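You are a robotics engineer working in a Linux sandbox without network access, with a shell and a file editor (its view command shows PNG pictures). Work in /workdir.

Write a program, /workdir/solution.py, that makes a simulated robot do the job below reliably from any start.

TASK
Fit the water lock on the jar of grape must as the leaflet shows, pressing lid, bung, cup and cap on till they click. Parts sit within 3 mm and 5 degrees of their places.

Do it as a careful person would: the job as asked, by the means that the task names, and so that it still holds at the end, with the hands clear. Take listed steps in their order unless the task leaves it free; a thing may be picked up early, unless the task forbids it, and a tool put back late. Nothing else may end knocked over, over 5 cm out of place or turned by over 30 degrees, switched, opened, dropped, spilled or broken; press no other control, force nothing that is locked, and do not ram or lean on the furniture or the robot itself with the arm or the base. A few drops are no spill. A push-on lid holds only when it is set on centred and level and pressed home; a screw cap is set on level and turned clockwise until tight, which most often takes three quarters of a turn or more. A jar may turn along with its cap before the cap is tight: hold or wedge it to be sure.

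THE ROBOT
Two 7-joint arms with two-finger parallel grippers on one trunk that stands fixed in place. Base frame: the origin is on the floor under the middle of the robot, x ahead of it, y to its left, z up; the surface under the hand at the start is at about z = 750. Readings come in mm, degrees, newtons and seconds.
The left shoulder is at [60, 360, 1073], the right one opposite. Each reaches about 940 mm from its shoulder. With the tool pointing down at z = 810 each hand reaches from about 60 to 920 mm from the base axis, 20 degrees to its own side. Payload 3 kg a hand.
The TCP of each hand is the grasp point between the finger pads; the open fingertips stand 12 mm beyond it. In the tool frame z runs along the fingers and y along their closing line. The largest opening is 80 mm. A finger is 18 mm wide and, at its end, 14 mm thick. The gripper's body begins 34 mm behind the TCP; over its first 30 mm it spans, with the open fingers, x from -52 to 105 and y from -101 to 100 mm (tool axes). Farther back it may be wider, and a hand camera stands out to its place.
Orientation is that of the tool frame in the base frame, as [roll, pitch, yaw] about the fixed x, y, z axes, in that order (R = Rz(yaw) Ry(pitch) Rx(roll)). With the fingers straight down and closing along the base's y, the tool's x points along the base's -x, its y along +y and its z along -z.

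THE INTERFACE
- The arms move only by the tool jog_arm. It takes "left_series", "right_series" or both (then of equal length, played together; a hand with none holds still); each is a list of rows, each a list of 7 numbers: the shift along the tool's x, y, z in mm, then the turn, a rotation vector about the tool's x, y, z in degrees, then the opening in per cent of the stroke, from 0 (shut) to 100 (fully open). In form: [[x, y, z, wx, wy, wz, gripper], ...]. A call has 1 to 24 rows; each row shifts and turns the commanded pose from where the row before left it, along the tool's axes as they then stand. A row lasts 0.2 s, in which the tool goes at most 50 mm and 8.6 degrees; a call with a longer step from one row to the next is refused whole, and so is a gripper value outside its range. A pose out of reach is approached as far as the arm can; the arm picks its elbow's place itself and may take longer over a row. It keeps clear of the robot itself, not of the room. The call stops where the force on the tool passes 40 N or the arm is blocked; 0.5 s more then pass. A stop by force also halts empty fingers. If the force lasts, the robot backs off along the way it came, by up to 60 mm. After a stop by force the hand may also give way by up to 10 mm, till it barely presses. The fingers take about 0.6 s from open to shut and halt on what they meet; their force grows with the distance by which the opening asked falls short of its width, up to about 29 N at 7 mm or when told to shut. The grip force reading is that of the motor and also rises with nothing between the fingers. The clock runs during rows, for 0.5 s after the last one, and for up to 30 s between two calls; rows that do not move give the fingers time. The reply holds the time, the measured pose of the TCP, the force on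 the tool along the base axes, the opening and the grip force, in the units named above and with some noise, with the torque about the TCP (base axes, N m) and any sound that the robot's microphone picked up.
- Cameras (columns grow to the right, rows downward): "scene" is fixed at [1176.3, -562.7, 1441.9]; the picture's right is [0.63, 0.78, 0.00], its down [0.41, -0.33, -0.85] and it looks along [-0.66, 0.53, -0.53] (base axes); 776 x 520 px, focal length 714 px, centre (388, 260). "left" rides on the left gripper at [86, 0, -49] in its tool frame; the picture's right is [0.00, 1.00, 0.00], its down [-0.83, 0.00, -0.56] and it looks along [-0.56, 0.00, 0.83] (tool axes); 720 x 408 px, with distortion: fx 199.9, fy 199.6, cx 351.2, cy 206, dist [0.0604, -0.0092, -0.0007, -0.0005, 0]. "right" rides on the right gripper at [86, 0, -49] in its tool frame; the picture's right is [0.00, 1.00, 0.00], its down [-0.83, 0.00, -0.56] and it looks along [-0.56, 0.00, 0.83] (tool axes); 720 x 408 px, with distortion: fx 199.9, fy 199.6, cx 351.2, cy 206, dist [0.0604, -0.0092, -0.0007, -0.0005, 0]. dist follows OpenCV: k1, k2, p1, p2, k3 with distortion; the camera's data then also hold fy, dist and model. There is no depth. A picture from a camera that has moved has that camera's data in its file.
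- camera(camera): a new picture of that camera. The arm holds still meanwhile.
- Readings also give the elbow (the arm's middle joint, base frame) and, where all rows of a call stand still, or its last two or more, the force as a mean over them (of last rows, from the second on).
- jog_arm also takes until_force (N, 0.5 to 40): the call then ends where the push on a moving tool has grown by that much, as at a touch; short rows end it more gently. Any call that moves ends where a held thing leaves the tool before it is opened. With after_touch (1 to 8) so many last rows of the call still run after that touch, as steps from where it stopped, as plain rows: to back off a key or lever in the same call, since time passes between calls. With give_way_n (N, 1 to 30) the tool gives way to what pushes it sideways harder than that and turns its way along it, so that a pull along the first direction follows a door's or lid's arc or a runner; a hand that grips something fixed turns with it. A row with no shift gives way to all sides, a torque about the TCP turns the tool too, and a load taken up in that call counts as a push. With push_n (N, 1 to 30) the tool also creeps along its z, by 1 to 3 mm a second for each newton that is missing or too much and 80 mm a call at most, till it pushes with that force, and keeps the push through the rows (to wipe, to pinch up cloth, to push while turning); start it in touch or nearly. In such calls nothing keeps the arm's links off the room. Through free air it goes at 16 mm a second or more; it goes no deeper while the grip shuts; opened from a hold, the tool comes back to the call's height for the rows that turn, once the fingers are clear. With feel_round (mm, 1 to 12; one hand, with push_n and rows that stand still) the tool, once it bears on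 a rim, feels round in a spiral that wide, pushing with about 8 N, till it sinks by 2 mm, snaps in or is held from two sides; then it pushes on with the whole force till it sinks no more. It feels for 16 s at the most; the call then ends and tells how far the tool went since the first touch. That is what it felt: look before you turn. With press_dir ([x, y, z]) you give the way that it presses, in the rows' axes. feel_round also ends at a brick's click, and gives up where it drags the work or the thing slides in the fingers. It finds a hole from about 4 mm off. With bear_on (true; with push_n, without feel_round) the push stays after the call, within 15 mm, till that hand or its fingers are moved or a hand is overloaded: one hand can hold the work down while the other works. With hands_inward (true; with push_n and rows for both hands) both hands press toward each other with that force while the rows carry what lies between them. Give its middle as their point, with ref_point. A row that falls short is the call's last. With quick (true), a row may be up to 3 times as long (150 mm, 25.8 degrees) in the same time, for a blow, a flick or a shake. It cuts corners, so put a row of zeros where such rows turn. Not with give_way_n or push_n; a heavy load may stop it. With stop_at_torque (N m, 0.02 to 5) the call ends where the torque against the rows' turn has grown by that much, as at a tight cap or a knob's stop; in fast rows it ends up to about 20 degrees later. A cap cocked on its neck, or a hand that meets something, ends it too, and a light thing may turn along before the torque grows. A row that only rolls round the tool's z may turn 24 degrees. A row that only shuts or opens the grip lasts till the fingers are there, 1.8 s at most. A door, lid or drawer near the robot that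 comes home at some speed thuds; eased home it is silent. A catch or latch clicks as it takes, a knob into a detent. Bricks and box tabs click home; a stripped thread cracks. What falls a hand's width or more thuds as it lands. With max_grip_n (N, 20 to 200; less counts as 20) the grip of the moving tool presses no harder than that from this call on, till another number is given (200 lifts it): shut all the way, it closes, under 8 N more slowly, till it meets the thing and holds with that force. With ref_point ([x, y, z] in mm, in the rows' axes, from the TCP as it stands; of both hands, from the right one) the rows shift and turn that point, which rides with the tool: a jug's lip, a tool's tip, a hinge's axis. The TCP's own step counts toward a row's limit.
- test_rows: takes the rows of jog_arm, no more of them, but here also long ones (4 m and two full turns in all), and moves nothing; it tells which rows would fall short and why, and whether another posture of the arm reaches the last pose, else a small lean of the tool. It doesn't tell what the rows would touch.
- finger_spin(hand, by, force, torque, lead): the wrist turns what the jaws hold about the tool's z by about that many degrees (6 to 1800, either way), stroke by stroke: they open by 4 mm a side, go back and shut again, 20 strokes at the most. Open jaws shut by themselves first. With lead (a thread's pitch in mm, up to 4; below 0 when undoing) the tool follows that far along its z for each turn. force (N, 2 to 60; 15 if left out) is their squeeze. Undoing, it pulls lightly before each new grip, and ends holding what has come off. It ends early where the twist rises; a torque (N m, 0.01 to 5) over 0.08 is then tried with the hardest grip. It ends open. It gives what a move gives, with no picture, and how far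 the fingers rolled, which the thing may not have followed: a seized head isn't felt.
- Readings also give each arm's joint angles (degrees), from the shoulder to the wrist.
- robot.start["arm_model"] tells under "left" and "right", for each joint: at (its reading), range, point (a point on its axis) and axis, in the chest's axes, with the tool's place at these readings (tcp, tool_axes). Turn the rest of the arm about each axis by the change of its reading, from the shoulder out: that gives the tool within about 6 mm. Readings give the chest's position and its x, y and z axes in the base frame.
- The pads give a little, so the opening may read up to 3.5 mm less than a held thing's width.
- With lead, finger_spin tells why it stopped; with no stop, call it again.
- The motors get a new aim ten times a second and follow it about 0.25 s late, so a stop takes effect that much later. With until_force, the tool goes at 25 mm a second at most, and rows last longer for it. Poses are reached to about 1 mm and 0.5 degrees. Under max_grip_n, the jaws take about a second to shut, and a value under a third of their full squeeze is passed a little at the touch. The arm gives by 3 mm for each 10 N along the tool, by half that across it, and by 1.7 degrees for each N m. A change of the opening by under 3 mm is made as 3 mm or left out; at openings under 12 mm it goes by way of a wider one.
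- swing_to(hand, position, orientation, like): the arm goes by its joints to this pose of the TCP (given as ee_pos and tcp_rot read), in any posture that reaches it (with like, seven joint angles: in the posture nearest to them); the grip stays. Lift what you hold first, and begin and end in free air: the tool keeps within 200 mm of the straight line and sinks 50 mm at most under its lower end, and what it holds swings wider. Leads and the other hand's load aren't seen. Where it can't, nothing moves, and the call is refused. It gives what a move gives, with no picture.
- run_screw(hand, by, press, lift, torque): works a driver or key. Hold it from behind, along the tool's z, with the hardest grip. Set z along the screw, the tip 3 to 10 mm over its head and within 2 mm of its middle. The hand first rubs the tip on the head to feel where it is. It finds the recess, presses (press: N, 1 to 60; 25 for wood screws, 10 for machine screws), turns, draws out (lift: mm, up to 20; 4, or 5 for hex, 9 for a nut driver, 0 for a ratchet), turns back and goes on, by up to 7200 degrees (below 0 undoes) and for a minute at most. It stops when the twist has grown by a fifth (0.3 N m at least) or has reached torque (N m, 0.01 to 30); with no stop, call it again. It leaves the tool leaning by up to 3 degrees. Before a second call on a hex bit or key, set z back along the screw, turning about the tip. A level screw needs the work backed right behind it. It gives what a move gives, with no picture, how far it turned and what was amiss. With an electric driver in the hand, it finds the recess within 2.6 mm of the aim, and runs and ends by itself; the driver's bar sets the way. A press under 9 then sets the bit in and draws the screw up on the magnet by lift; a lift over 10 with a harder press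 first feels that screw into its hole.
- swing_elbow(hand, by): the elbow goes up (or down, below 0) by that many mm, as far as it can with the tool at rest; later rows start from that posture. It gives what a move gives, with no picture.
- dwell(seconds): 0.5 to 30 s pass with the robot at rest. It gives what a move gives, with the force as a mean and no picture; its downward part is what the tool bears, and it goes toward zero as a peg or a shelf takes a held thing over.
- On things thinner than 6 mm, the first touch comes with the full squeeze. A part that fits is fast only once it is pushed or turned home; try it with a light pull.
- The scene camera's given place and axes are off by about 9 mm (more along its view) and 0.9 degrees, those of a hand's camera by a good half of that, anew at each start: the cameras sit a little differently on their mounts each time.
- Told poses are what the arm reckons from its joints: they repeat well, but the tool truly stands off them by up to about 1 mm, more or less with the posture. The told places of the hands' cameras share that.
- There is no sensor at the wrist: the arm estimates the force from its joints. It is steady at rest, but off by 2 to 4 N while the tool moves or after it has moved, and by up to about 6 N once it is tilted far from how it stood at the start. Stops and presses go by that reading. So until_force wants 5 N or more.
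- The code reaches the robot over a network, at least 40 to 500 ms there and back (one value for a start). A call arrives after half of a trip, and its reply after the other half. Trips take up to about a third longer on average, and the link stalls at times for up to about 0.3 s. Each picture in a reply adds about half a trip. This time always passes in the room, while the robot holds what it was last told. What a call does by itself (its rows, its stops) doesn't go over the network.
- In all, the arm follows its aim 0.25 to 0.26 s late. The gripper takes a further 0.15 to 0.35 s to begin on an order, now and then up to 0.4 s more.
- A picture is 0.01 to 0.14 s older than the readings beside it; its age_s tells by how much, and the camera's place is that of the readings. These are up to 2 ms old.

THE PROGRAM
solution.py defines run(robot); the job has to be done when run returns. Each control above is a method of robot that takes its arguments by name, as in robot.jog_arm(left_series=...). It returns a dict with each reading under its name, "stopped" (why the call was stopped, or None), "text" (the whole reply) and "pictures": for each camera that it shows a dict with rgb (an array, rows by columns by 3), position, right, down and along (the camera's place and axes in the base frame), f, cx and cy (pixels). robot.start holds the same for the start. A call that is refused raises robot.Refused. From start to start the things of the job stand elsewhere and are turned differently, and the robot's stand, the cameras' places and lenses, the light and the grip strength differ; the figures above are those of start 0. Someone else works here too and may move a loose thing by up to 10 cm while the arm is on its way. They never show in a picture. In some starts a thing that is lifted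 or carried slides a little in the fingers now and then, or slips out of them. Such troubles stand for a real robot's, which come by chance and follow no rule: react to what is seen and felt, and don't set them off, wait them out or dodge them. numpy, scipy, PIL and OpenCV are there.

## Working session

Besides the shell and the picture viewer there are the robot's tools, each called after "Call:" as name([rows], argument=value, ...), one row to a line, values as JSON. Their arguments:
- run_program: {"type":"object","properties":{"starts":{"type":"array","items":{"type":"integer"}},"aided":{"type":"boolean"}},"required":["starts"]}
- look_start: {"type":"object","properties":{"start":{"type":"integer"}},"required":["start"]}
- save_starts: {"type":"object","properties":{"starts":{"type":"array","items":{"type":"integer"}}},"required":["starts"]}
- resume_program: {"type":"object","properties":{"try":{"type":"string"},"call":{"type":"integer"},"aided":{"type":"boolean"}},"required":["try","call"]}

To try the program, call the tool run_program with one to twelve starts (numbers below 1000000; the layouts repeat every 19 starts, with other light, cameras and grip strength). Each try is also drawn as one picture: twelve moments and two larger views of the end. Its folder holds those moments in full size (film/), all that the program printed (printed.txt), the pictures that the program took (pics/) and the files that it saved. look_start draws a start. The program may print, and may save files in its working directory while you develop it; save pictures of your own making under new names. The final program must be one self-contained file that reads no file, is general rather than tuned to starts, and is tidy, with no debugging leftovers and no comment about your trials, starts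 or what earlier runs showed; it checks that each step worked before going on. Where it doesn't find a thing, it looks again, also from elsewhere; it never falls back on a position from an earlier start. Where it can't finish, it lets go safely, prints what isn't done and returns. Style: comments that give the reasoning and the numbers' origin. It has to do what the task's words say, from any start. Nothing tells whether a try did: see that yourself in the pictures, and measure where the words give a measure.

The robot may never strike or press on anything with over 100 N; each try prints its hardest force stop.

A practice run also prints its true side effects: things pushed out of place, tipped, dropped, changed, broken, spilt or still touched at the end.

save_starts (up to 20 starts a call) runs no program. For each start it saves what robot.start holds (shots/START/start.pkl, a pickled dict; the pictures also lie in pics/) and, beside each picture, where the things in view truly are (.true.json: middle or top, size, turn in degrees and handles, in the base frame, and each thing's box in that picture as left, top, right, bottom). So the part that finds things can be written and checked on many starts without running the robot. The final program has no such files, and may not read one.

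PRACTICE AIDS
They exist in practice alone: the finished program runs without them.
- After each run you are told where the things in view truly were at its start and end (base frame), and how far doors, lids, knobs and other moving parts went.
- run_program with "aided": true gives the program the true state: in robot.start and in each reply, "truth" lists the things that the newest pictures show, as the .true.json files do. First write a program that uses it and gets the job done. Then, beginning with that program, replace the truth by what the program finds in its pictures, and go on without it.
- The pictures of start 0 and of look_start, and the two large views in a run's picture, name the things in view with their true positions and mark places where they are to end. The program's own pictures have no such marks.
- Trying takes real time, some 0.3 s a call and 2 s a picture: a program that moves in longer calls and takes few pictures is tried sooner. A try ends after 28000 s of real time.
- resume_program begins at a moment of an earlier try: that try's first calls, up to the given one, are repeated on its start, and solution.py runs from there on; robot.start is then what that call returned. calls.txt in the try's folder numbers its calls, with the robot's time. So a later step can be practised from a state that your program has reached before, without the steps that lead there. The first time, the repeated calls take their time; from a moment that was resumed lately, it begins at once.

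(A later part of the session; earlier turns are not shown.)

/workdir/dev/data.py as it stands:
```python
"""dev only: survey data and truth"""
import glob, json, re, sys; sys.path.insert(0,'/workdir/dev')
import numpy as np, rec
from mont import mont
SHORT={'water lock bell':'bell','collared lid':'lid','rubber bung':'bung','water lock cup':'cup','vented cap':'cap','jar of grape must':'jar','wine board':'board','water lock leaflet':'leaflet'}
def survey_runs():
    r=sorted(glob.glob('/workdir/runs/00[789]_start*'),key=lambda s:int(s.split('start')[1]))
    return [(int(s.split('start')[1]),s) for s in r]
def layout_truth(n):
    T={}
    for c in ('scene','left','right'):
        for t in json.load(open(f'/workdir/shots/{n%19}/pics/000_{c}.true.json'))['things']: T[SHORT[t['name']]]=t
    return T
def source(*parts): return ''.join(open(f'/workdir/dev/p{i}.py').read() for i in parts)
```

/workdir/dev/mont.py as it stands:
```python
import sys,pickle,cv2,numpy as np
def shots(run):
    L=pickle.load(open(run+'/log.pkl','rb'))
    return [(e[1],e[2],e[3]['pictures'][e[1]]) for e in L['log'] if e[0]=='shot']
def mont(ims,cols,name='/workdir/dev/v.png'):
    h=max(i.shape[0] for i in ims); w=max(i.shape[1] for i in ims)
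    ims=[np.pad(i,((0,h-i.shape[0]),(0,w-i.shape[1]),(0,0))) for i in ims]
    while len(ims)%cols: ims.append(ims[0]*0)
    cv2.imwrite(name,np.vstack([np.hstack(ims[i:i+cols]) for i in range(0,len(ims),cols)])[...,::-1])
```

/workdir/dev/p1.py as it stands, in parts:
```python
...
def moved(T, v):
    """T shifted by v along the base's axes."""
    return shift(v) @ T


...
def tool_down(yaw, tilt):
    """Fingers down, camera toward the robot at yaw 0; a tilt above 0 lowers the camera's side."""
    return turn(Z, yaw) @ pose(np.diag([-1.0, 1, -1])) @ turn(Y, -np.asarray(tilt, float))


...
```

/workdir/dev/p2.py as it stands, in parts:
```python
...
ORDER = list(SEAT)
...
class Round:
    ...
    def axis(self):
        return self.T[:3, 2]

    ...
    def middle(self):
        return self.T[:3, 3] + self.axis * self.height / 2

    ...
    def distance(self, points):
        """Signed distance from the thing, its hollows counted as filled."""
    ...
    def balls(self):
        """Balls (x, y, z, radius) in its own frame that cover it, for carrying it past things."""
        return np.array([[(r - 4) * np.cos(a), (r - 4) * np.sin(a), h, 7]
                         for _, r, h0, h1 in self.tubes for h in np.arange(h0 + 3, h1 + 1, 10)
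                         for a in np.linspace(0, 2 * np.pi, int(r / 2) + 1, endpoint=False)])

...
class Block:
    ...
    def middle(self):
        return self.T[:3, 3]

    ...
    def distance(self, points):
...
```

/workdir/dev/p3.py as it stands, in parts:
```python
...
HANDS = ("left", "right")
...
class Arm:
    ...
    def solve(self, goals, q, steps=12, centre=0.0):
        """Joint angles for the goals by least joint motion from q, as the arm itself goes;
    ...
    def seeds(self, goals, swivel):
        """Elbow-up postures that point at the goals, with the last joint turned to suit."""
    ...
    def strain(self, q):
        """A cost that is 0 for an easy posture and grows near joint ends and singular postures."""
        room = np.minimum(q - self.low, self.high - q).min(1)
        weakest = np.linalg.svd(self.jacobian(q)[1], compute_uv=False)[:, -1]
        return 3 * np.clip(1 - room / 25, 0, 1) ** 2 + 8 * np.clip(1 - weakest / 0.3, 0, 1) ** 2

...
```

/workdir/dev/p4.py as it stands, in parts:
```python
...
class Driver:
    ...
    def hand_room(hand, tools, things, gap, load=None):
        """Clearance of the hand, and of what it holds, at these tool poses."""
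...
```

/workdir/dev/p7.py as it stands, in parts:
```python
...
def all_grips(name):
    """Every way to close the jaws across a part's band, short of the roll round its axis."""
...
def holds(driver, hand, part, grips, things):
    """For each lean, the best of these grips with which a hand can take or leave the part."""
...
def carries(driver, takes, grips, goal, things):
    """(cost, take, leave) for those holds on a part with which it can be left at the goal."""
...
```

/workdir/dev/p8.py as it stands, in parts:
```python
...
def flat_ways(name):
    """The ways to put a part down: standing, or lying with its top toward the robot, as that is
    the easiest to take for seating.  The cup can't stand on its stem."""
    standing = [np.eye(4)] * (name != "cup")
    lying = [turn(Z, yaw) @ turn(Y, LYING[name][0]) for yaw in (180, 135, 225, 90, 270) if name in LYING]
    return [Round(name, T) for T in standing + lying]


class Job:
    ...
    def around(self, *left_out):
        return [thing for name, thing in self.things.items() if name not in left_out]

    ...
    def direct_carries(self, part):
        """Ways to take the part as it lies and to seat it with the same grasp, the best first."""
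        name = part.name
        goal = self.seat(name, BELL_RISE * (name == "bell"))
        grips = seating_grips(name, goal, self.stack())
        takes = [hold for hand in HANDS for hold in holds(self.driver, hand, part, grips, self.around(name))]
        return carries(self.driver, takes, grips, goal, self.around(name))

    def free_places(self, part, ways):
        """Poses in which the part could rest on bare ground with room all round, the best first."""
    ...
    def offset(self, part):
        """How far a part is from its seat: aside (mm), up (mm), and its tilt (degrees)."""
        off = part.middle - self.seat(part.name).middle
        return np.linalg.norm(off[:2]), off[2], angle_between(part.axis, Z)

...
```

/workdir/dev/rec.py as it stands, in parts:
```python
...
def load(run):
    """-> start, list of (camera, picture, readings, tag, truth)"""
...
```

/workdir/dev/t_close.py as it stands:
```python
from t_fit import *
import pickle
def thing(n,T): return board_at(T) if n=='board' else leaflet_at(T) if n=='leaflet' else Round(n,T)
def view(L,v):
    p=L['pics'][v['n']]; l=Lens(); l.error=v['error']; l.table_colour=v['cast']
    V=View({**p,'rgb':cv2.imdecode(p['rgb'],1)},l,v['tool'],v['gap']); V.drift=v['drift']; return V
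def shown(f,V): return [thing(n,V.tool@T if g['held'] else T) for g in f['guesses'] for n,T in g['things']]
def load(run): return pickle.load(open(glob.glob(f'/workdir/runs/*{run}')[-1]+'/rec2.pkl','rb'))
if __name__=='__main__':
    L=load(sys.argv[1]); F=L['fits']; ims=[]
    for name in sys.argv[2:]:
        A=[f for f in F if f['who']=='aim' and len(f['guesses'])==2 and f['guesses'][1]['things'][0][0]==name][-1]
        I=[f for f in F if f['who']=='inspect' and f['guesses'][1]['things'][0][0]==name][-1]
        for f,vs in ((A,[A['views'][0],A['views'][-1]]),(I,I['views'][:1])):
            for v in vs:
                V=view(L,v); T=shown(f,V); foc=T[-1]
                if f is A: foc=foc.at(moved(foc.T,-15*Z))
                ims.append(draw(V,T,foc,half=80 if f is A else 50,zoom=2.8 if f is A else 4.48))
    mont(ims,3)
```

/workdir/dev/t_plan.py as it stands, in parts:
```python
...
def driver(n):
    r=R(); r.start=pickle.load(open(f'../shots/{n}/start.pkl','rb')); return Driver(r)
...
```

Call:
run_program(starts=[57,58,59,60,61,62], aided=true)

```text
start 57: the program ran to its end; ended at 371 s after 301 calls; force stops 0; side effects: none; picture: runs/014_start57/film.png
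truly, at the start (base frame, mm): water lock bell middle [674.0, -134.0, 778.0], turned -10.0 degrees; collared lid middle [574.0, -192.0, 771.0], turned -3.0 degrees; rubber bung middle [609.0, -74.0, 771.0], turned -29.0 degrees; water lock cup middle [483.0, 224.0, 779.0], turned 100.0 degrees; vented cap middle [678.0, 237.0, 765.0], turned -122.0 degrees; jar of grape must middle [570.0, 25.0, 840.0], turned 90.0 degrees; water lock leaflet middle [327.0, -226.0, 883.0], turned 95.0 degrees; wine board middle [590.0, 25.0, 768.0], turned 90.0 degrees
truly, at the end (base frame, mm): water lock bell middle [570.0, 25.0, 978.0], turned -24.0 degrees; collared lid middle [570.0, 25.0, 928.0], turned 118.0 degrees; rubber bung middle [570.0, 25.0, 941.0], turned -74.0 degrees; water lock cup middle [570.0, 25.0, 969.0], turned 12.0 degrees; vented cap middle [570.0, 25.0, 1006.0], turned 92.0 degrees
The lid is fitted.
The bung is fitted.
The cup is fitted.
The bell is fitted.
The cap is fitted.
The water lock is fitted.

start 58: the program ran to its end; ended at 388 s after 294 calls; force stops 0; side effects: none; picture: runs/014_start58/film.png
truly, at the start (base frame, mm): water lock bell middle [818.0, 21.0, 778.0], turned 74.0 degrees; collared lid middle [692.0, -229.0, 772.0], turned -110.0 degrees; rubber bung middle [789.0, -175.0, 771.0], turned -2.0 degrees; water lock cup middle [605.0, 84.0, 779.0], turned -118.0 degrees; vented cap middle [780.0, 80.0, 765.0], turned -87.0 degrees; water lock leaflet middle [441.0, -378.0, 883.0], turned 91.0 degrees; jar of grape must middle [670.0, -75.0, 840.0], turned 90.0 degrees
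truly, at the end (base frame, mm): water lock bell middle [670.0, -76.0, 978.0], turned 104.0 degrees; collared lid middle [671.0, -75.0, 928.0], turned -120.0 degrees; rubber bung middle [671.0, -76.0, 941.0], turned -75.0 degrees; water lock cup middle [671.0, -76.0, 969.0], turned 46.0 degrees; vented cap middle [671.0, -76.0, 1006.0], turned -111.0 degrees; water lock leaflet middle [441.0, -378.0, 883.0], turned 91.0 degrees
The lid is fitted.
The bung is fitted.
The cup is fitted.
The bell is fitted.
The cap is fitted.
The water lock is fitted.

start 59: the program ran to its end; ended at 547 s after 405 calls; force stops 0; side effects: none; picture: runs/014_start59/film.png
truly, at the start (base frame, mm): water lock bell middle [838.0, 193.0, 761.0], turned -59.0 degrees; collared lid middle [783.0, -210.0, 772.0], turned -96.0 degrees; rubber bung middle [772.0, -91.0, 771.0], turned -135.0 degrees; water lock cup middle [566.0, 87.0, 779.0], turned -52.0 degrees; vented cap middle [750.0, 82.0, 765.0], turned 106.0 degrees; water lock leaflet middle [428.0, -282.0, 883.0], turned 91.0 degrees; jar of grape must middle [670.0, -25.0, 840.0], turned 90.0 degrees; wine board middle [690.0, -25.0, 768.0], turned 90.0 degrees
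truly, at the end (base frame, mm): water lock bell middle [669.0, -24.0, 979.0], turned -39.0 degrees; collared lid middle [670.0, -25.0, 928.0], turned -96.0 degrees; rubber bung middle [670.0, -25.0, 941.0], turned 174.0 degrees; water lock cup middle [670.0, -25.0, 969.0], turned -103.0 degrees; vented cap middle [670.0, -25.0, 1006.0], turned 166.0 degrees; water lock leaflet middle [437.0, -293.0, 883.0], turned 90.0 degrees
The lid is fitted.
Trouble: the bung met nothing on its way down.
The bung is fitted.
The cup is fitted.
Moving the bell to where it is easier to take.
The bell is fitted.
The cap is fitted.
The water lock is fitted.

start 60: the program ran to its end; ended at 477 s after 299 calls; force stops 0; side effects: none; picture: runs/014_start60/film.png
truly, at the start (base frame, mm): water lock bell middle [658.0, -316.0, 778.0], turned 35.0 degrees; collared lid middle [560.0, -299.0, 772.0], turned -36.0 degrees; rubber bung middle [630.0, -21.0, 771.0], turned -172.0 degrees; water lock cup middle [491.0, 74.0, 779.0], turned 26.0 degrees; vented cap middle [694.0, 0.0, 765.0], turned 10.0 degrees; water lock leaflet middle [334.0, -359.0, 883.0], turned 92.0 degrees; jar of grape must middle [570.0, -125.0, 840.0], turned 90.0 degrees; wine board middle [590.0, -125.0, 768.0], turned 90.0 degrees
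truly, at the end (base frame, mm): water lock bell middle [571.0, -125.0, 979.0], turned 72.0 degrees; collared lid middle [571.0, -126.0, 928.0], turned -55.0 degrees; rubber bung middle [571.0, -126.0, 941.0], turned -90.0 degrees; water lock cup middle [571.0, -126.0, 969.0], turned 21.0 degrees; vented cap middle [571.0, -126.0, 1006.0], turned 115.0 degrees; water lock leaflet middle [334.0, -359.0, 883.0], turned 92.0 degrees
The lid is fitted.
The bung is fitted.
The cup is fitted.
The bell is fitted.
The cap is fitted.
The water lock is fitted.

start 61: the program ran to its end; ended at 738 s after 478 calls; force stops 0; side effects: none; picture: runs/014_start61/film.png
truly, at the start (base frame, mm): water lock bell middle [798.0, -201.0, 761.0], turned -90.0 degrees; collared lid middle [585.0, -270.0, 772.0], turned 90.0 degrees; rubber bung middle [716.0, -184.0, 771.0], turned -29.0 degrees; water lock cup middle [607.0, 31.0, 779.0], turned 154.0 degrees; vented cap middle [768.0, -66.0, 765.0], turned 26.0 degrees; water lock leaflet middle [365.0, -387.0, 883.0], turned 87.0 degrees; jar of grape must middle [620.0, -125.0, 840.0], turned 90.0 degrees; wine board middle [640.0, -125.0, 768.0], turned 90.0 degrees
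truly, at the end (base frame, mm): water lock bell middle [798.0, -201.0, 761.0], turned -90.0 degrees; collared lid middle [620.0, -125.0, 928.0], turned 105.0 degrees; rubber bung middle [620.0, -125.0, 941.0], turned -163.0 degrees; water lock cup middle [620.0, -125.0, 969.0], turned -37.0 degrees; vented cap middle [768.0, -66.0, 765.0], turned 26.0 degrees; water lock leaflet middle [365.0, -387.0, 883.0], turned 87.0 degrees
The lid is fitted.
The bung is fitted.
The cup is fitted.
Trouble: no hand can take the bell where it lies.
Trouble: no hand can take the bell where it lies.
Trouble: no hand can take the bell where it lies.
Trouble: no hand can take the bell where it lies.
Trouble: no hand can take the bell where it lies.
Trouble: no hand can take the bell where it lies.
Trouble: no hand can take the bell where it lies.
Trouble: no hand can take the bell where it lies.
Trouble: no hand can take the bell where it lies.
Trouble: no hand can take the bell where it lies.
Trouble: no hand can take the bell where it lies.
Not done: bell, cap not fitted.

start 62: the program ran to its end; ended at 1797 s after 1030 calls; force stops 0; side effects: none; picture: runs/014_start62/film.png
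truly, at the start (base frame, mm): water lock bell middle [678.0, -121.0, 778.0], turned -70.0 degrees; collared lid middle [682.0, -244.0, 772.0], turned 126.0 degrees; rubber bung middle [643.0, 16.0, 771.0], turned 89.0 degrees; water lock cup middle [512.0, 140.0, 779.0], turned 117.0 degrees; vented cap middle [699.0, 84.0, 765.0], turned -23.0 degrees; water lock leaflet middle [323.0, -364.0, 883.0], turned 86.0 degrees; jar of grape must middle [570.0, -75.0, 840.0], turned 90.0 degrees; wine board middle [590.0, -75.0, 768.0], turned 90.0 degrees
truly, at the end (base frame, mm): water lock bell middle [678.0, -121.0, 778.0], turned -70.0 degrees; collared lid middle [570.0, -75.0, 928.0], turned 78.0 degrees; rubber bung middle [570.0, -75.0, 941.0], turned 180.0 degrees; water lock cup middle [819.0, 419.0, 771.0], turned 43.0 degrees; vented cap middle [699.0, 84.0, 765.0], turned -23.0 degrees; water lock leaflet middle [323.0, -364.0, 883.0], turned 86.0 degrees
The lid is fitted.
The bung is fitted.
Trouble: the cup is not where it was seen.
Trouble: not found: cup.
Trouble: not found: cup.
Trouble: not found: cup.
Trouble: not found: cup.
Trouble: not found: cup.
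Trouble: not found: cup.
Trouble: not found: cup.
Trouble: not found: cup.
Trouble: not found: cup.
Trouble: not found: cup.
Not done: cup, bell, cap not fitted.
```

```bash
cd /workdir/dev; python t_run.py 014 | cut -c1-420
```

```text
014_start57 layout 0 OK [0.0, 0.0, 0.0, 1.0, 0.0] take_stock 
   lid r c0.1 l0 t[0 0 4]16[0 0 2] snap aim(stack[ 0.6 -1.2]) insp[-0.5 -0.1  0.8]t0 
   bung r c1.5 l10 t[0 0 2]16[0 0 2]24[1 1 0] snap aim(stack[ 0.  -1.6]) insp[-0.   0.5 -0.1]t1 
   cup l c1.1 l40 t[1 0 22]F16[2 0 -1] snap aim(stack[0.9 1.4]) held[ 2.6 -0.6 -1.6]t-1 held[ 2.9 -0.  -2. ]t-1 insp[ 1.3  0.1 -1.6]t1 
   bell r c0.2 l0 aim(stack[ 0.1 -1.4]) insp[ 0.3  0.3 -1.2]t0 true[0. 1.] 
   cap l c0.0 l0 t[1 0 1]16[1 0 0]24[1 0 0] snap, pop snap aim(stack[-1.3  0.3]) insp[ 0.5 -0.2 -0.3]t2
014_start58 layout 1 OK [0.0, 1.0, 1.0, 1.7, 1.0] take_stock 
   lid r c0.1 l0 t[-1 0 4]16[0 0 2] snap aim(stack[1.4 0.2]) insp[-0.1 -0.5  1.2]t0 
   bung r c1.1 l10 t[0 0 12]F16[1 1 1]16[1 1 1]24[1 1 -1] snap aim(stack[ 1.2 -0.3])  SLID[3.5 1. ]  SLID[4.  0.6] insp[ 0.3  0.1 -0.3]t1 
   cup l c1.3 l40 t[0 1 2]16[1 1 0] snap aim(stack[-0.4  1.1]) insp[-0.   1.2 -0.6]t1 
   bell l c1.0 l30 aim(stack[-1.5 -0.2]) insp[-0.4 -0.4 -1.1]t0 true[0. 0.] 
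   cap l c0.5 l10 t[0 0 1]16[1 0 0]24[0 0 0] snap, pop snap aim(stack[-1.2 -0.3]) insp[ 0.5  0.1 -0.7]t2
014_start59 layout 2 OK [0.0, 0.0, 0.0, 1.4, 0.0] take_stock 
   lid r c0.1 l0 t[0 0 3]16[0 0 2] snap aim(stack[-0.9  1.2]) insp[-0.4 -0.7  1.3]t1 
   bung r c1.6 l10 t[1 0 1]  !!the bung met nothing on its way down aim(stack[-1.7  0.7]) back_off take_stock t[0 0 1]16[1 0 1]24[1 0 0] snap aim(stack[-1.7  0.7]) insp[ 1.   0.4 -0.4]t2 
   cup r c3.6 l80 t[1 0 22]F16[1 -1 -2] snap aim(stack[-1.2 -1.2]) insp[ 0.2 -1.2  0.4]t1 
   bell l c0.3 l-110 put_down held[ 1.3  0.5 -3.2]t-4 take_stock 
   bell l c2.3 l50 aim(stack[-0.1  1.3]) insp[-0.9  1.  -0.7]t0 true[-1.  1.] 
   cap l c0.6 l10 t[0 0 2]16[0 0 0] snap aim(stack[0.2 1.1]) insp[ 0.3 -0.1  0.4]t1
014_start60 layout 3 OK [0.0, 0.0, 0.0, 1.0, 0.0] take_stock 
   lid r c0.1 l0 t[0 0 3]16[0 0 1] snap aim(stack[-0.7  0.6]) insp[-0.  -0.4  0.3]t1 
   bung l c0.3 l0 t[0 0 12]F16[0 0 1]16[0 -1 1]24[0 -1 0] snap aim(stack[ 0.8 -0.3]) insp[ 0.3 -0.5 -0.1]t1 
   cup l c1.5 l40 t[0 0 24]F16[0 1 1]16[0 1 0] snap aim(stack[ 1.4 -0.6]) insp[-0.4  2.7  0.4]t2 
   bell r c0.2 l0 aim(stack[-1.2 -0. ]) insp[ 0.7  1.6 -1.9]t0 true[0. 1.] 
   cap l c0.2 l0 t[-1 0 9]F16[-1 1 1]16[-1 1 0] snap aim(stack[ 0.6 -0.1])  SLID[1.6 1. ] insp[0.4 0.2 0.7]t2
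014_start61 layout 4 FAIL [0.0, 0.0, 0.0, 291.5, 288.9] take_stock 
   lid r c0.1 l0 t[1 0 3]16[0 0 1] snap aim(stack[-1.4  1.1])  SLID[2.8 3.7] insp[-0.5 -0.8  1.6]t0 
   bung r c1.6 l10 t[1 0 2]16[1 1 1]24[1 1 0] snap aim(stack[-1.7  0.7]) insp[ 1.   0.4 -0.9]t2 
   cup r c2.7 l40 t[1 0 1]16[1 1 -1] snap aim(stack[-1.  -1.1]) held[-1.2  0.1 -0.6]t-3 insp[0.5 0.9 0.2]t1 back_off take_stock back_off take_stock back_off take_stock back_off take_stock back_off take_stock back_off take_stock back_off take_stock back_off take_stock back_off take_stock back_off take_stock back_off
014_start62 layout 5 FAIL [0.0, 0.0, 587.6, 232.8, 316.2] take_stock 
   lid r c0.1 l0 t[-1 0 3]16[-1 0 1] snap aim(stack[1.4 0.3]) insp[-0.5 -0.2  0.9]t0 
   bung l c0.9 l10 t[0 0 1]16[1 0 1]24[1 -1 0] snap aim(stack[-1.9  0. ])  SLID[4.4 1.4] insp[ 1.1  0.8 -1.3]t2 
   cup r c2.0 l60 !!the cup is not where it was seen back_off take_stock !!not found: cup back_off take_stock back_off take_stock !!not found: cup back_off take_stock back_off take_stock !!not found: cup back_off take_stock back_off take_stock !!not found: cup back_off take_stock back_off take_stock !!not found: cup back_off take_stock back_off
```

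```bash
cd /workdir/dev; python - <<'P'
import pickle,numpy as np,sys
sys.path.insert(0,'.')
import rec
L=pickle.load(open('/workdir/runs/014_start62/rec2.pkl','rb'))
last=None
for i,(n,kw,t,d) in enumerate(L['log'][:260]):
    if 'right_ee_pos' in d: now=d
    for x in d.get('truth') or []:
        if 'cup' in x['name'] and (last is None or np.abs(np.subtract(x['centre'],last)).max()>2):
            last=x['centre']; print(i,n,now['time_s'],x['centre'],x['yaw'],x['tilt'],'R',now['right_ee_pos'],now['right_finger_gap'],d['stopped'])
L=pickle.load(open('/workdir/runs/014_start59/rec2.pkl','rb'))
e=[e for e in L['events'] if 'trouble' in e][0]
n,kw,t,d=L['log'][e['i1']-1]; print(len(kw['right_series']),kw['right_series'][0],d['text'][:100],d['right_wrist_force'],d['stopped'],d['text'][-200:])
P
python - <<'P'
import cv2,glob
a=cv2.imread(sorted(glob.glob('/workdir/runs/014_start61/film/*'))[-1]); b=cv2.imread(sorted(glob.glob('/workdir/runs/014_start62/film/*'))[-1]); print(sorted(glob.glob('/workdir/runs/014_start62/film/*'))[-4:],a.shape)
import numpy as np; cv2.imwrite('/workdir/dev/v.png',np.hstack([a,b]))
P
```

```text
0 swing_to 2.4 [512.0, 140.0, 779.0] 117.0 90 R [508.3, -470.7, 1178.8] 80.0 None
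60 jog_arm 76.5 [508.0, 140.0, 778.0] 176.0 84 R [570.5, -74.4, 942.2] 36.3 stopped in row 8 (right hand): the force on the tool changed by as much as was asked; the commanded pose now lies on the row's line, as far along as the tool got
61 jog_arm 78.7 [721.0, 329.0, 771.0] 43.0 90 R [570.4, -74.9, 940.7] 36.3 None
62 jog_arm 80.4 [809.0, 410.0, 771.0] 43.0 90 R [570.3, -75.0, 940.7] 47.3 None
63 jog_arm 81.2 [819.0, 419.0, 771.0] 43.0 90 R [570.3, -74.9, 940.7] 47.3 None
10 [0.3450041016300247, 0.028679533825936687, 1.9572311178895916, -0.008028860270662635, -0.03467985379705539, -0.010449139242493962, 0.0] time_s: 149.6
left_ee_pos: [507.8, 471.3, 1179.4]
left_tcp_rot: [-179.9, -0.2, -180.0]
left_wrist_fo [1.7, 2.3, 4.9] None bow: [252.0, -258.9, 1316.9]
right joints allow a turn about the tool's z of: [150.0, -230.0]
chest position: [-0.0, 0.1, 1072.9]
chest axes: [[1.0, 0.0, 0.0001], [0.0, 1.0, 0.0], [-0.0001, 0.0, 1.0]]
['/workdir/runs/014_start62/film/08_995s.png', '/workdir/runs/014_start62/film/09_1225s.png', '/workdir/runs/014_start62/film/10_1518s.png', '/workdir/runs/014_start62/film/11_1797s.png'] (400, 640, 3)
```

View /workdir/dev/v.png

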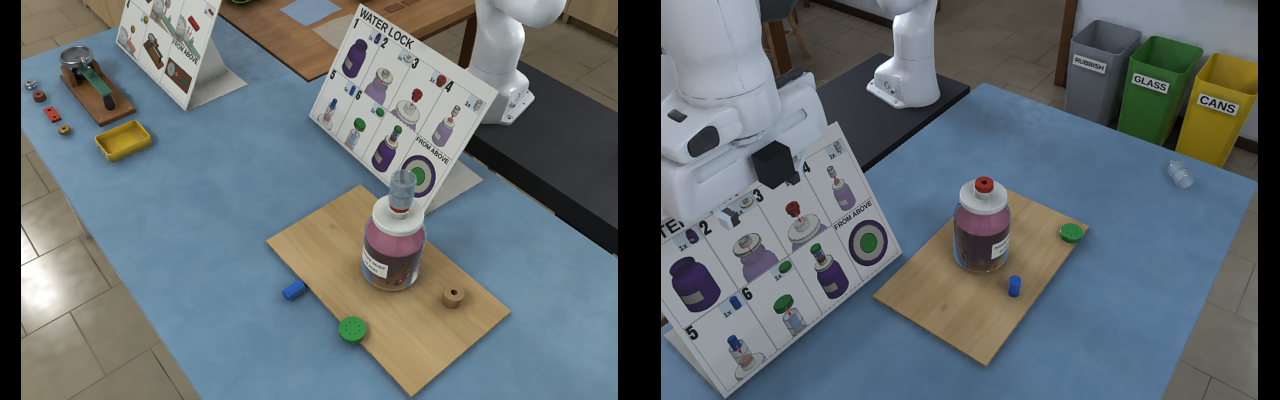

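```bash
cd /workdir/dev; python - <<'P'
import pickle,numpy as np,sys
sys.path.insert(0,'.')
import rec
L=pickle.load(open('/workdir/runs/014_start62/rec2.pkl','rb'))
last=None
for i,(n,kw,t,d) in enumerate(L['log'][:62]):
    if 'right_ee_pos' in d: now=d
    for x in d.get('truth') or []:
        k=(x['centre'],x['yaw'],x['tilt'])
        if 'cup' in x['name'] and (k!=last or i>56):
            last=k; print(i,n,now['time_s'],*k,'R',now['right_ee_pos'])
from data import *
for n in range(19):
    T=layout_truth(n); j=T['jar']; sg=np.sign(j['yaw']); b=np.array([j['centre'][0]+20*sg,j['centre'][1]])
    print(n,j['centre'][:2],*[f"{k}{(np.array(T[k]['centre'][:2])-b).astype(int)}z{T[k]['centre'][2]:.0f}t{T[k]['tilt']}" for k in('lid','bung','cup','bell','cap') if T[k]['tilt'] or T[k]['centre'][2]<765])
P
cat t_plan.py
```

```text
0 swing_to 2.4 [512.0, 140.0, 779.0] 117.0 90 R [508.3, -470.7, 1178.8]
57 jog_arm 73.0 [512.0, 140.0, 779.0] 117.0 90 R [570.6, -74.7, 955.8]
58 camera 73.0 [512.0, 140.0, 779.0] 117.0 90 R [570.6, -74.7, 955.8]
59 jog_arm 74.1 [512.0, 140.0, 779.0] 117.0 90 R [570.9, -74.6, 952.2]
60 jog_arm 76.5 [508.0, 140.0, 778.0] 176.0 84 R [570.5, -74.4, 942.2]
61 jog_arm 78.7 [721.0, 329.0, 771.0] 43.0 90 R [570.4, -74.9, 940.7]
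0 [570.0, 25.0] lid[ -16 -217]z771t9 cup[-107  199]z779t90 cap[ 88 212]z765t20
1 [670.0, -75.0] cup[-85 159]z779t90
2 [670.0, -25.0] cup[-124  112]z779t90 bell[148 218]z761t90
3 [570.0, -125.0] cup[-99 199]z779t90
4 [620.0, -125.0] cup[-33 157]z779t90 bell[158 -76]z761t90
5 [570.0, -75.0] cup[-78 215]z779t90
6 [570.0, -25.0] lid[ 141 -162]z771t9 cup[-112  211]z779t90 cap[136  38]z764t17
7 [680.0, -25.0] cup[119 -92]z779t90 bell[-150  192]z761t90
8 [570.0, -75.0] cup[-73 162]z779t90
9 [680.0, -25.0] cup[  99 -143]z779t90 cap[-137  -97]z763t16
10 [570.0, -75.0] cup[-23 237]z773t78 bell[125 243]z761t90
11 [780.0, -25.0] cup[  14 -165]z779t90
12 [570.0, -25.0] cup[-104  139]z779t90
13 [680.0, -25.0] bung[-146  -22]z765t72 cup[ 105 -133]z779t90
14 [570.0, -25.0] lid[ -39 -221]z771t9 cup[-128  189]z779t89
15 [620.0, -25.0] cup[-34 316]z771t90
16 [570.0, -125.0] cup[-60 239]z773t79 bell[154 209]z761t90 cap[ 53 214]z764t18
17 [680.0, -25.0] bung[-156  168]z765t72 cup[ 119 -173]z779t90 cap[-140 -120]z763t14
18 [680.0, -25.0] cup[ 188 -180]z771t90
from data import *
import pickle,time
exec(source(1,2,3,4,5,6,7))
class R: pass
def scene(n):
    S=pickle.load(open('scenes.pkl','rb'))[n]
    return {k:(board_at(T) if k=='board' else leaflet_at(T) if k=='leaflet' else Round(k,T)) for k,T in S.items()}
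def driver(n):
    r=R(); r.start=pickle.load(open(f'../shots/{n}/start.pkl','rb')); return Driver(r)
if __name__=='__main__':
  for n in map(int,sys.argv[1:]):
    S=scene(n); d=driver(n); out=[]; t0=time.time(); stack=[S['jar']]
    for name in ORDER:
        seat=Round(name,shift([*S['jar'].T[:2,3],BOARD+SEAT[name]])); goal=seat.at(moved(seat.T,Z*(30 if name=='bell' else 0)))
        g=seating_grips(name,goal,stack); others=[t for k,t in S.items() if k!=name]
        takes=[h for hand in HANDS for h in holds(d,hand,S[name],g,others)]
        c=carries(d,takes,g,goal,others)
        if c:
            c,t,l=c[0]; out.append(f"{name} {t.hand[0]} {t.cost:.1f}+{l.cost:.1f} l{t.lean:.0f} o{t.opening-2*BAND[name][0]:.0f} p{g.poses[t.grip][[0,2],3]}")
        else: out.append(f"{name} NONE({len(takes)})")
        S[name]=seat; stack.append(seat)
    print(n,'%.0fs'%(time.time()-t0),*out,sep=' | ',flush=True)
```

```bash
cd /workdir/dev; cat > t_job.py <<'P'
from t_close import *
exec(source(7,8))
class R: pass
def job_at(run,k,m='take_stock'):
    """Job as after the k-th event m"""
    L=load(run); r=R(); r.start=L['start']; J=Job(r); e=[e for e in L['events'] if e['m']==m][k]
    J.things={n:thing(n,T) for n,T in e['things'].items()}
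    J.home=[n for n in ORDER if n in J.things and J.offset(J.things[n])[0]<0.1]
    f=[f for f in L['fits'] if f['who'].startswith('find_') and f['i']<=e['i1']][-1]
    J.views=[view(L,v) for v in f['views']]; J.driver.now=[d for _,_,_,d in L['log'][:e['i1']] if 'left_ee_pos' in d][-1]
    return L,J,e
if __name__=='__main__':
    L,J,e=job_at(sys.argv[1],int(sys.argv[2])); name=J.next; part=J.things[name]
    print(J.home,part.middle.round(1),part.axis.round(2),e['truth'][name])
    print('direct',[(round(c,1),t.hand,t.lean) for c,t,l in J.direct_carries(part)])
    grips=all_grips(name); takes=[h for hand in HANDS for h in holds(J.driver,hand,part,grips,J.around(name))]
    print('takes',[(round(h.cost,1),h.hand[0],int(h.lean)) for h in takes])
    for place in itertools.islice(J.free_places(part,flat_ways(name)),14):
        mv=carries(J.driver,takes,grips,place,J.around(name)); th=J.direct_carries(place)
        print(place.middle.round(),place.axis.round(1),[round(m[0],1) for m in mv[:1]],[round(m[0],1) for m in th[:1]])
P
python t_job.py 014_start61 1
```

```text
['lid', 'bung', 'cup'] [ 796.9 -201.7  761.2] [1.   0.01 0.  ] {'name': 'water lock bell', 'centre': [798.0, -201.0, 761.0], 'size': [23.0, 23.0, 40.0], 'yaw': -90.0, 'tilt': 90, 'foot_top_z': [747.0, 775.0]}
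direct []
takes []
[ 594. -400.  770.] [0. 0. 1.] [] [np.float64(0.2)]
[ 594. -400.  761.] [-1.  0.  0.] [] [np.float64(3.9)]
[ 594. -400.  761.] [-0.7  0.7  0. ] [] [np.float64(3.4)]
[ 594. -400.  761.] [-0.7 -0.7  0. ] [] [np.float64(2.4)]
[ 594. -400.  761.] [0. 1. 0.] [] [np.float64(3.2)]
[ 594. -400.  761.] [-0. -1.  0.] [] [np.float64(2.4)]
[ 694. -300.  778.] [0. 0. 1.] [] [np.float64(0.3)]
[ 694. -300.  769.] [-1.  0.  0.] [] [np.float64(3.0)]
[ 694. -300.  769.] [-0.7  0.7  0. ] [] [np.float64(3.2)]
[ 694. -300.  769.] [-0.7 -0.7  0. ] [] [np.float64(1.7)]
[ 694. -300.  769.] [0. 1. 0.] [] [np.float64(3.6)]
[ 694. -300.  769.] [-0. -1.  0.] [] [np.float64(1.7)]
[ 594. -500.  770.] [0. 0. 1.] [] [np.float64(0.2)]
[ 594. -500.  761.] [-1.  0.  0.] [] [np.float64(3.6)]
```

```bash
cd /workdir/dev; cat > t_x.py <<'P'
from t_job import *
L,J,e=job_at('014_start61',1); d=J.driver; part=J.things['bell']; things=J.around('bell')
for hand in HANDS:
  for yaw in (0,180):
    for tilt in (-50,-30,-15,0,15,30,50):
        T=moved(tool_down(yaw,tilt),part.middle+[4,0,5])[None]; arm=d.arms[hand]
        o=[]
        for sw in (0,-45,45):
            q,met=arm.solve(T,arm.seeds(T,sw),30,0.15); _,c,r=arm.balls(q)
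            rooms={t.name:(t.distance(c)-r-8).min().round() for t in things if t.name in('leaflet','jar','cup','lid')}; k=min(rooms,key=rooms.get)
            o.append(f"{'' if met[0] else 'X'}el{q[0,3]:.0f} {k}{rooms[k]:.0f} s{arm.strain(q)[0]:.1f}" if met[0] else 'X')
        print(hand,yaw,tilt,'hand',d.hand_room(hand,T,things,35).round(),o)
P
python t_x.py
```

```text
left 0 -50 hand [2.] ['X', 'X', 'X']
left 0 -30 hand [1.] ['X', 'X', 'X']
left 0 -15 hand [2.] ['X', 'X', 'X']
left 0 0 hand [4.] ['X', 'X', 'X']
left 0 15 hand [2.] ['X', 'X', 'X']
left 0 30 hand [-13.] ['X', 'X', 'X']
left 0 50 hand [-42.] ['X', 'X', 'X']
left 180 -50 hand [-22.] ['X', 'X', 'X']
left 180 -30 hand [1.] ['X', 'X', 'X']
left 180 -15 hand [2.] ['X', 'X', 'X']
left 180 0 hand [4.] ['X', 'X', 'X']
left 180 15 hand [2.] ['X', 'X', 'X']
left 180 30 hand [-5.] ['X', 'X', 'X']
left 180 50 hand [-42.] ['X', 'X', 'X']
right 0 -50 hand [2.] ['X', 'X', 'X']
right 0 -30 hand [1.] ['X', 'X', 'X']
right 0 -15 hand [2.] ['X', 'X', 'X']
right 0 0 hand [4.] ['el66 cup-35 s0.2', 'el65 cup-42 s0.2', 'el65 cup-19 s0.2']
right 0 15 hand [2.] ['el84 lid-52 s0.0', 'el82 cup-67 s0.0', 'el82 lid-46 s0.0']
right 0 30 hand [-13.] ['el93 jar-66 s0.0', 'el91 jar-69 s0.0', 'el89 jar-24 s0.2']
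right 0 50 hand [-42.] ['el96 jar-37 s1.1', 'el95 jar-78 s1.3', 'el96 jar-12 s1.2']
right 180 -50 hand [-22.] ['el96 jar-22 s1.2', 'el96 jar-53 s1.1', 'el95 jar-7 s1.3']
right 180 -30 hand [1.] ['el92 jar-57 s0.0', 'el93 jar-70 s0.0', 'el88 jar-16 s0.3']
right 180 -15 hand [2.] ['el83 lid-53 s0.0', 'el83 cup-71 s0.0', 'el81 lid-42 s0.0']
right 180 0 hand [4.] ['el66 cup-32 s0.2', 'el66 cup-37 s0.2', 'el65 cup-15 s0.2']
right 180 15 hand [2.] ['X', 'X', 'X']
right 180 30 hand [-5.] ['X', 'X', 'X']
right 180 50 hand [-42.] ['X', 'X', 'X']
```

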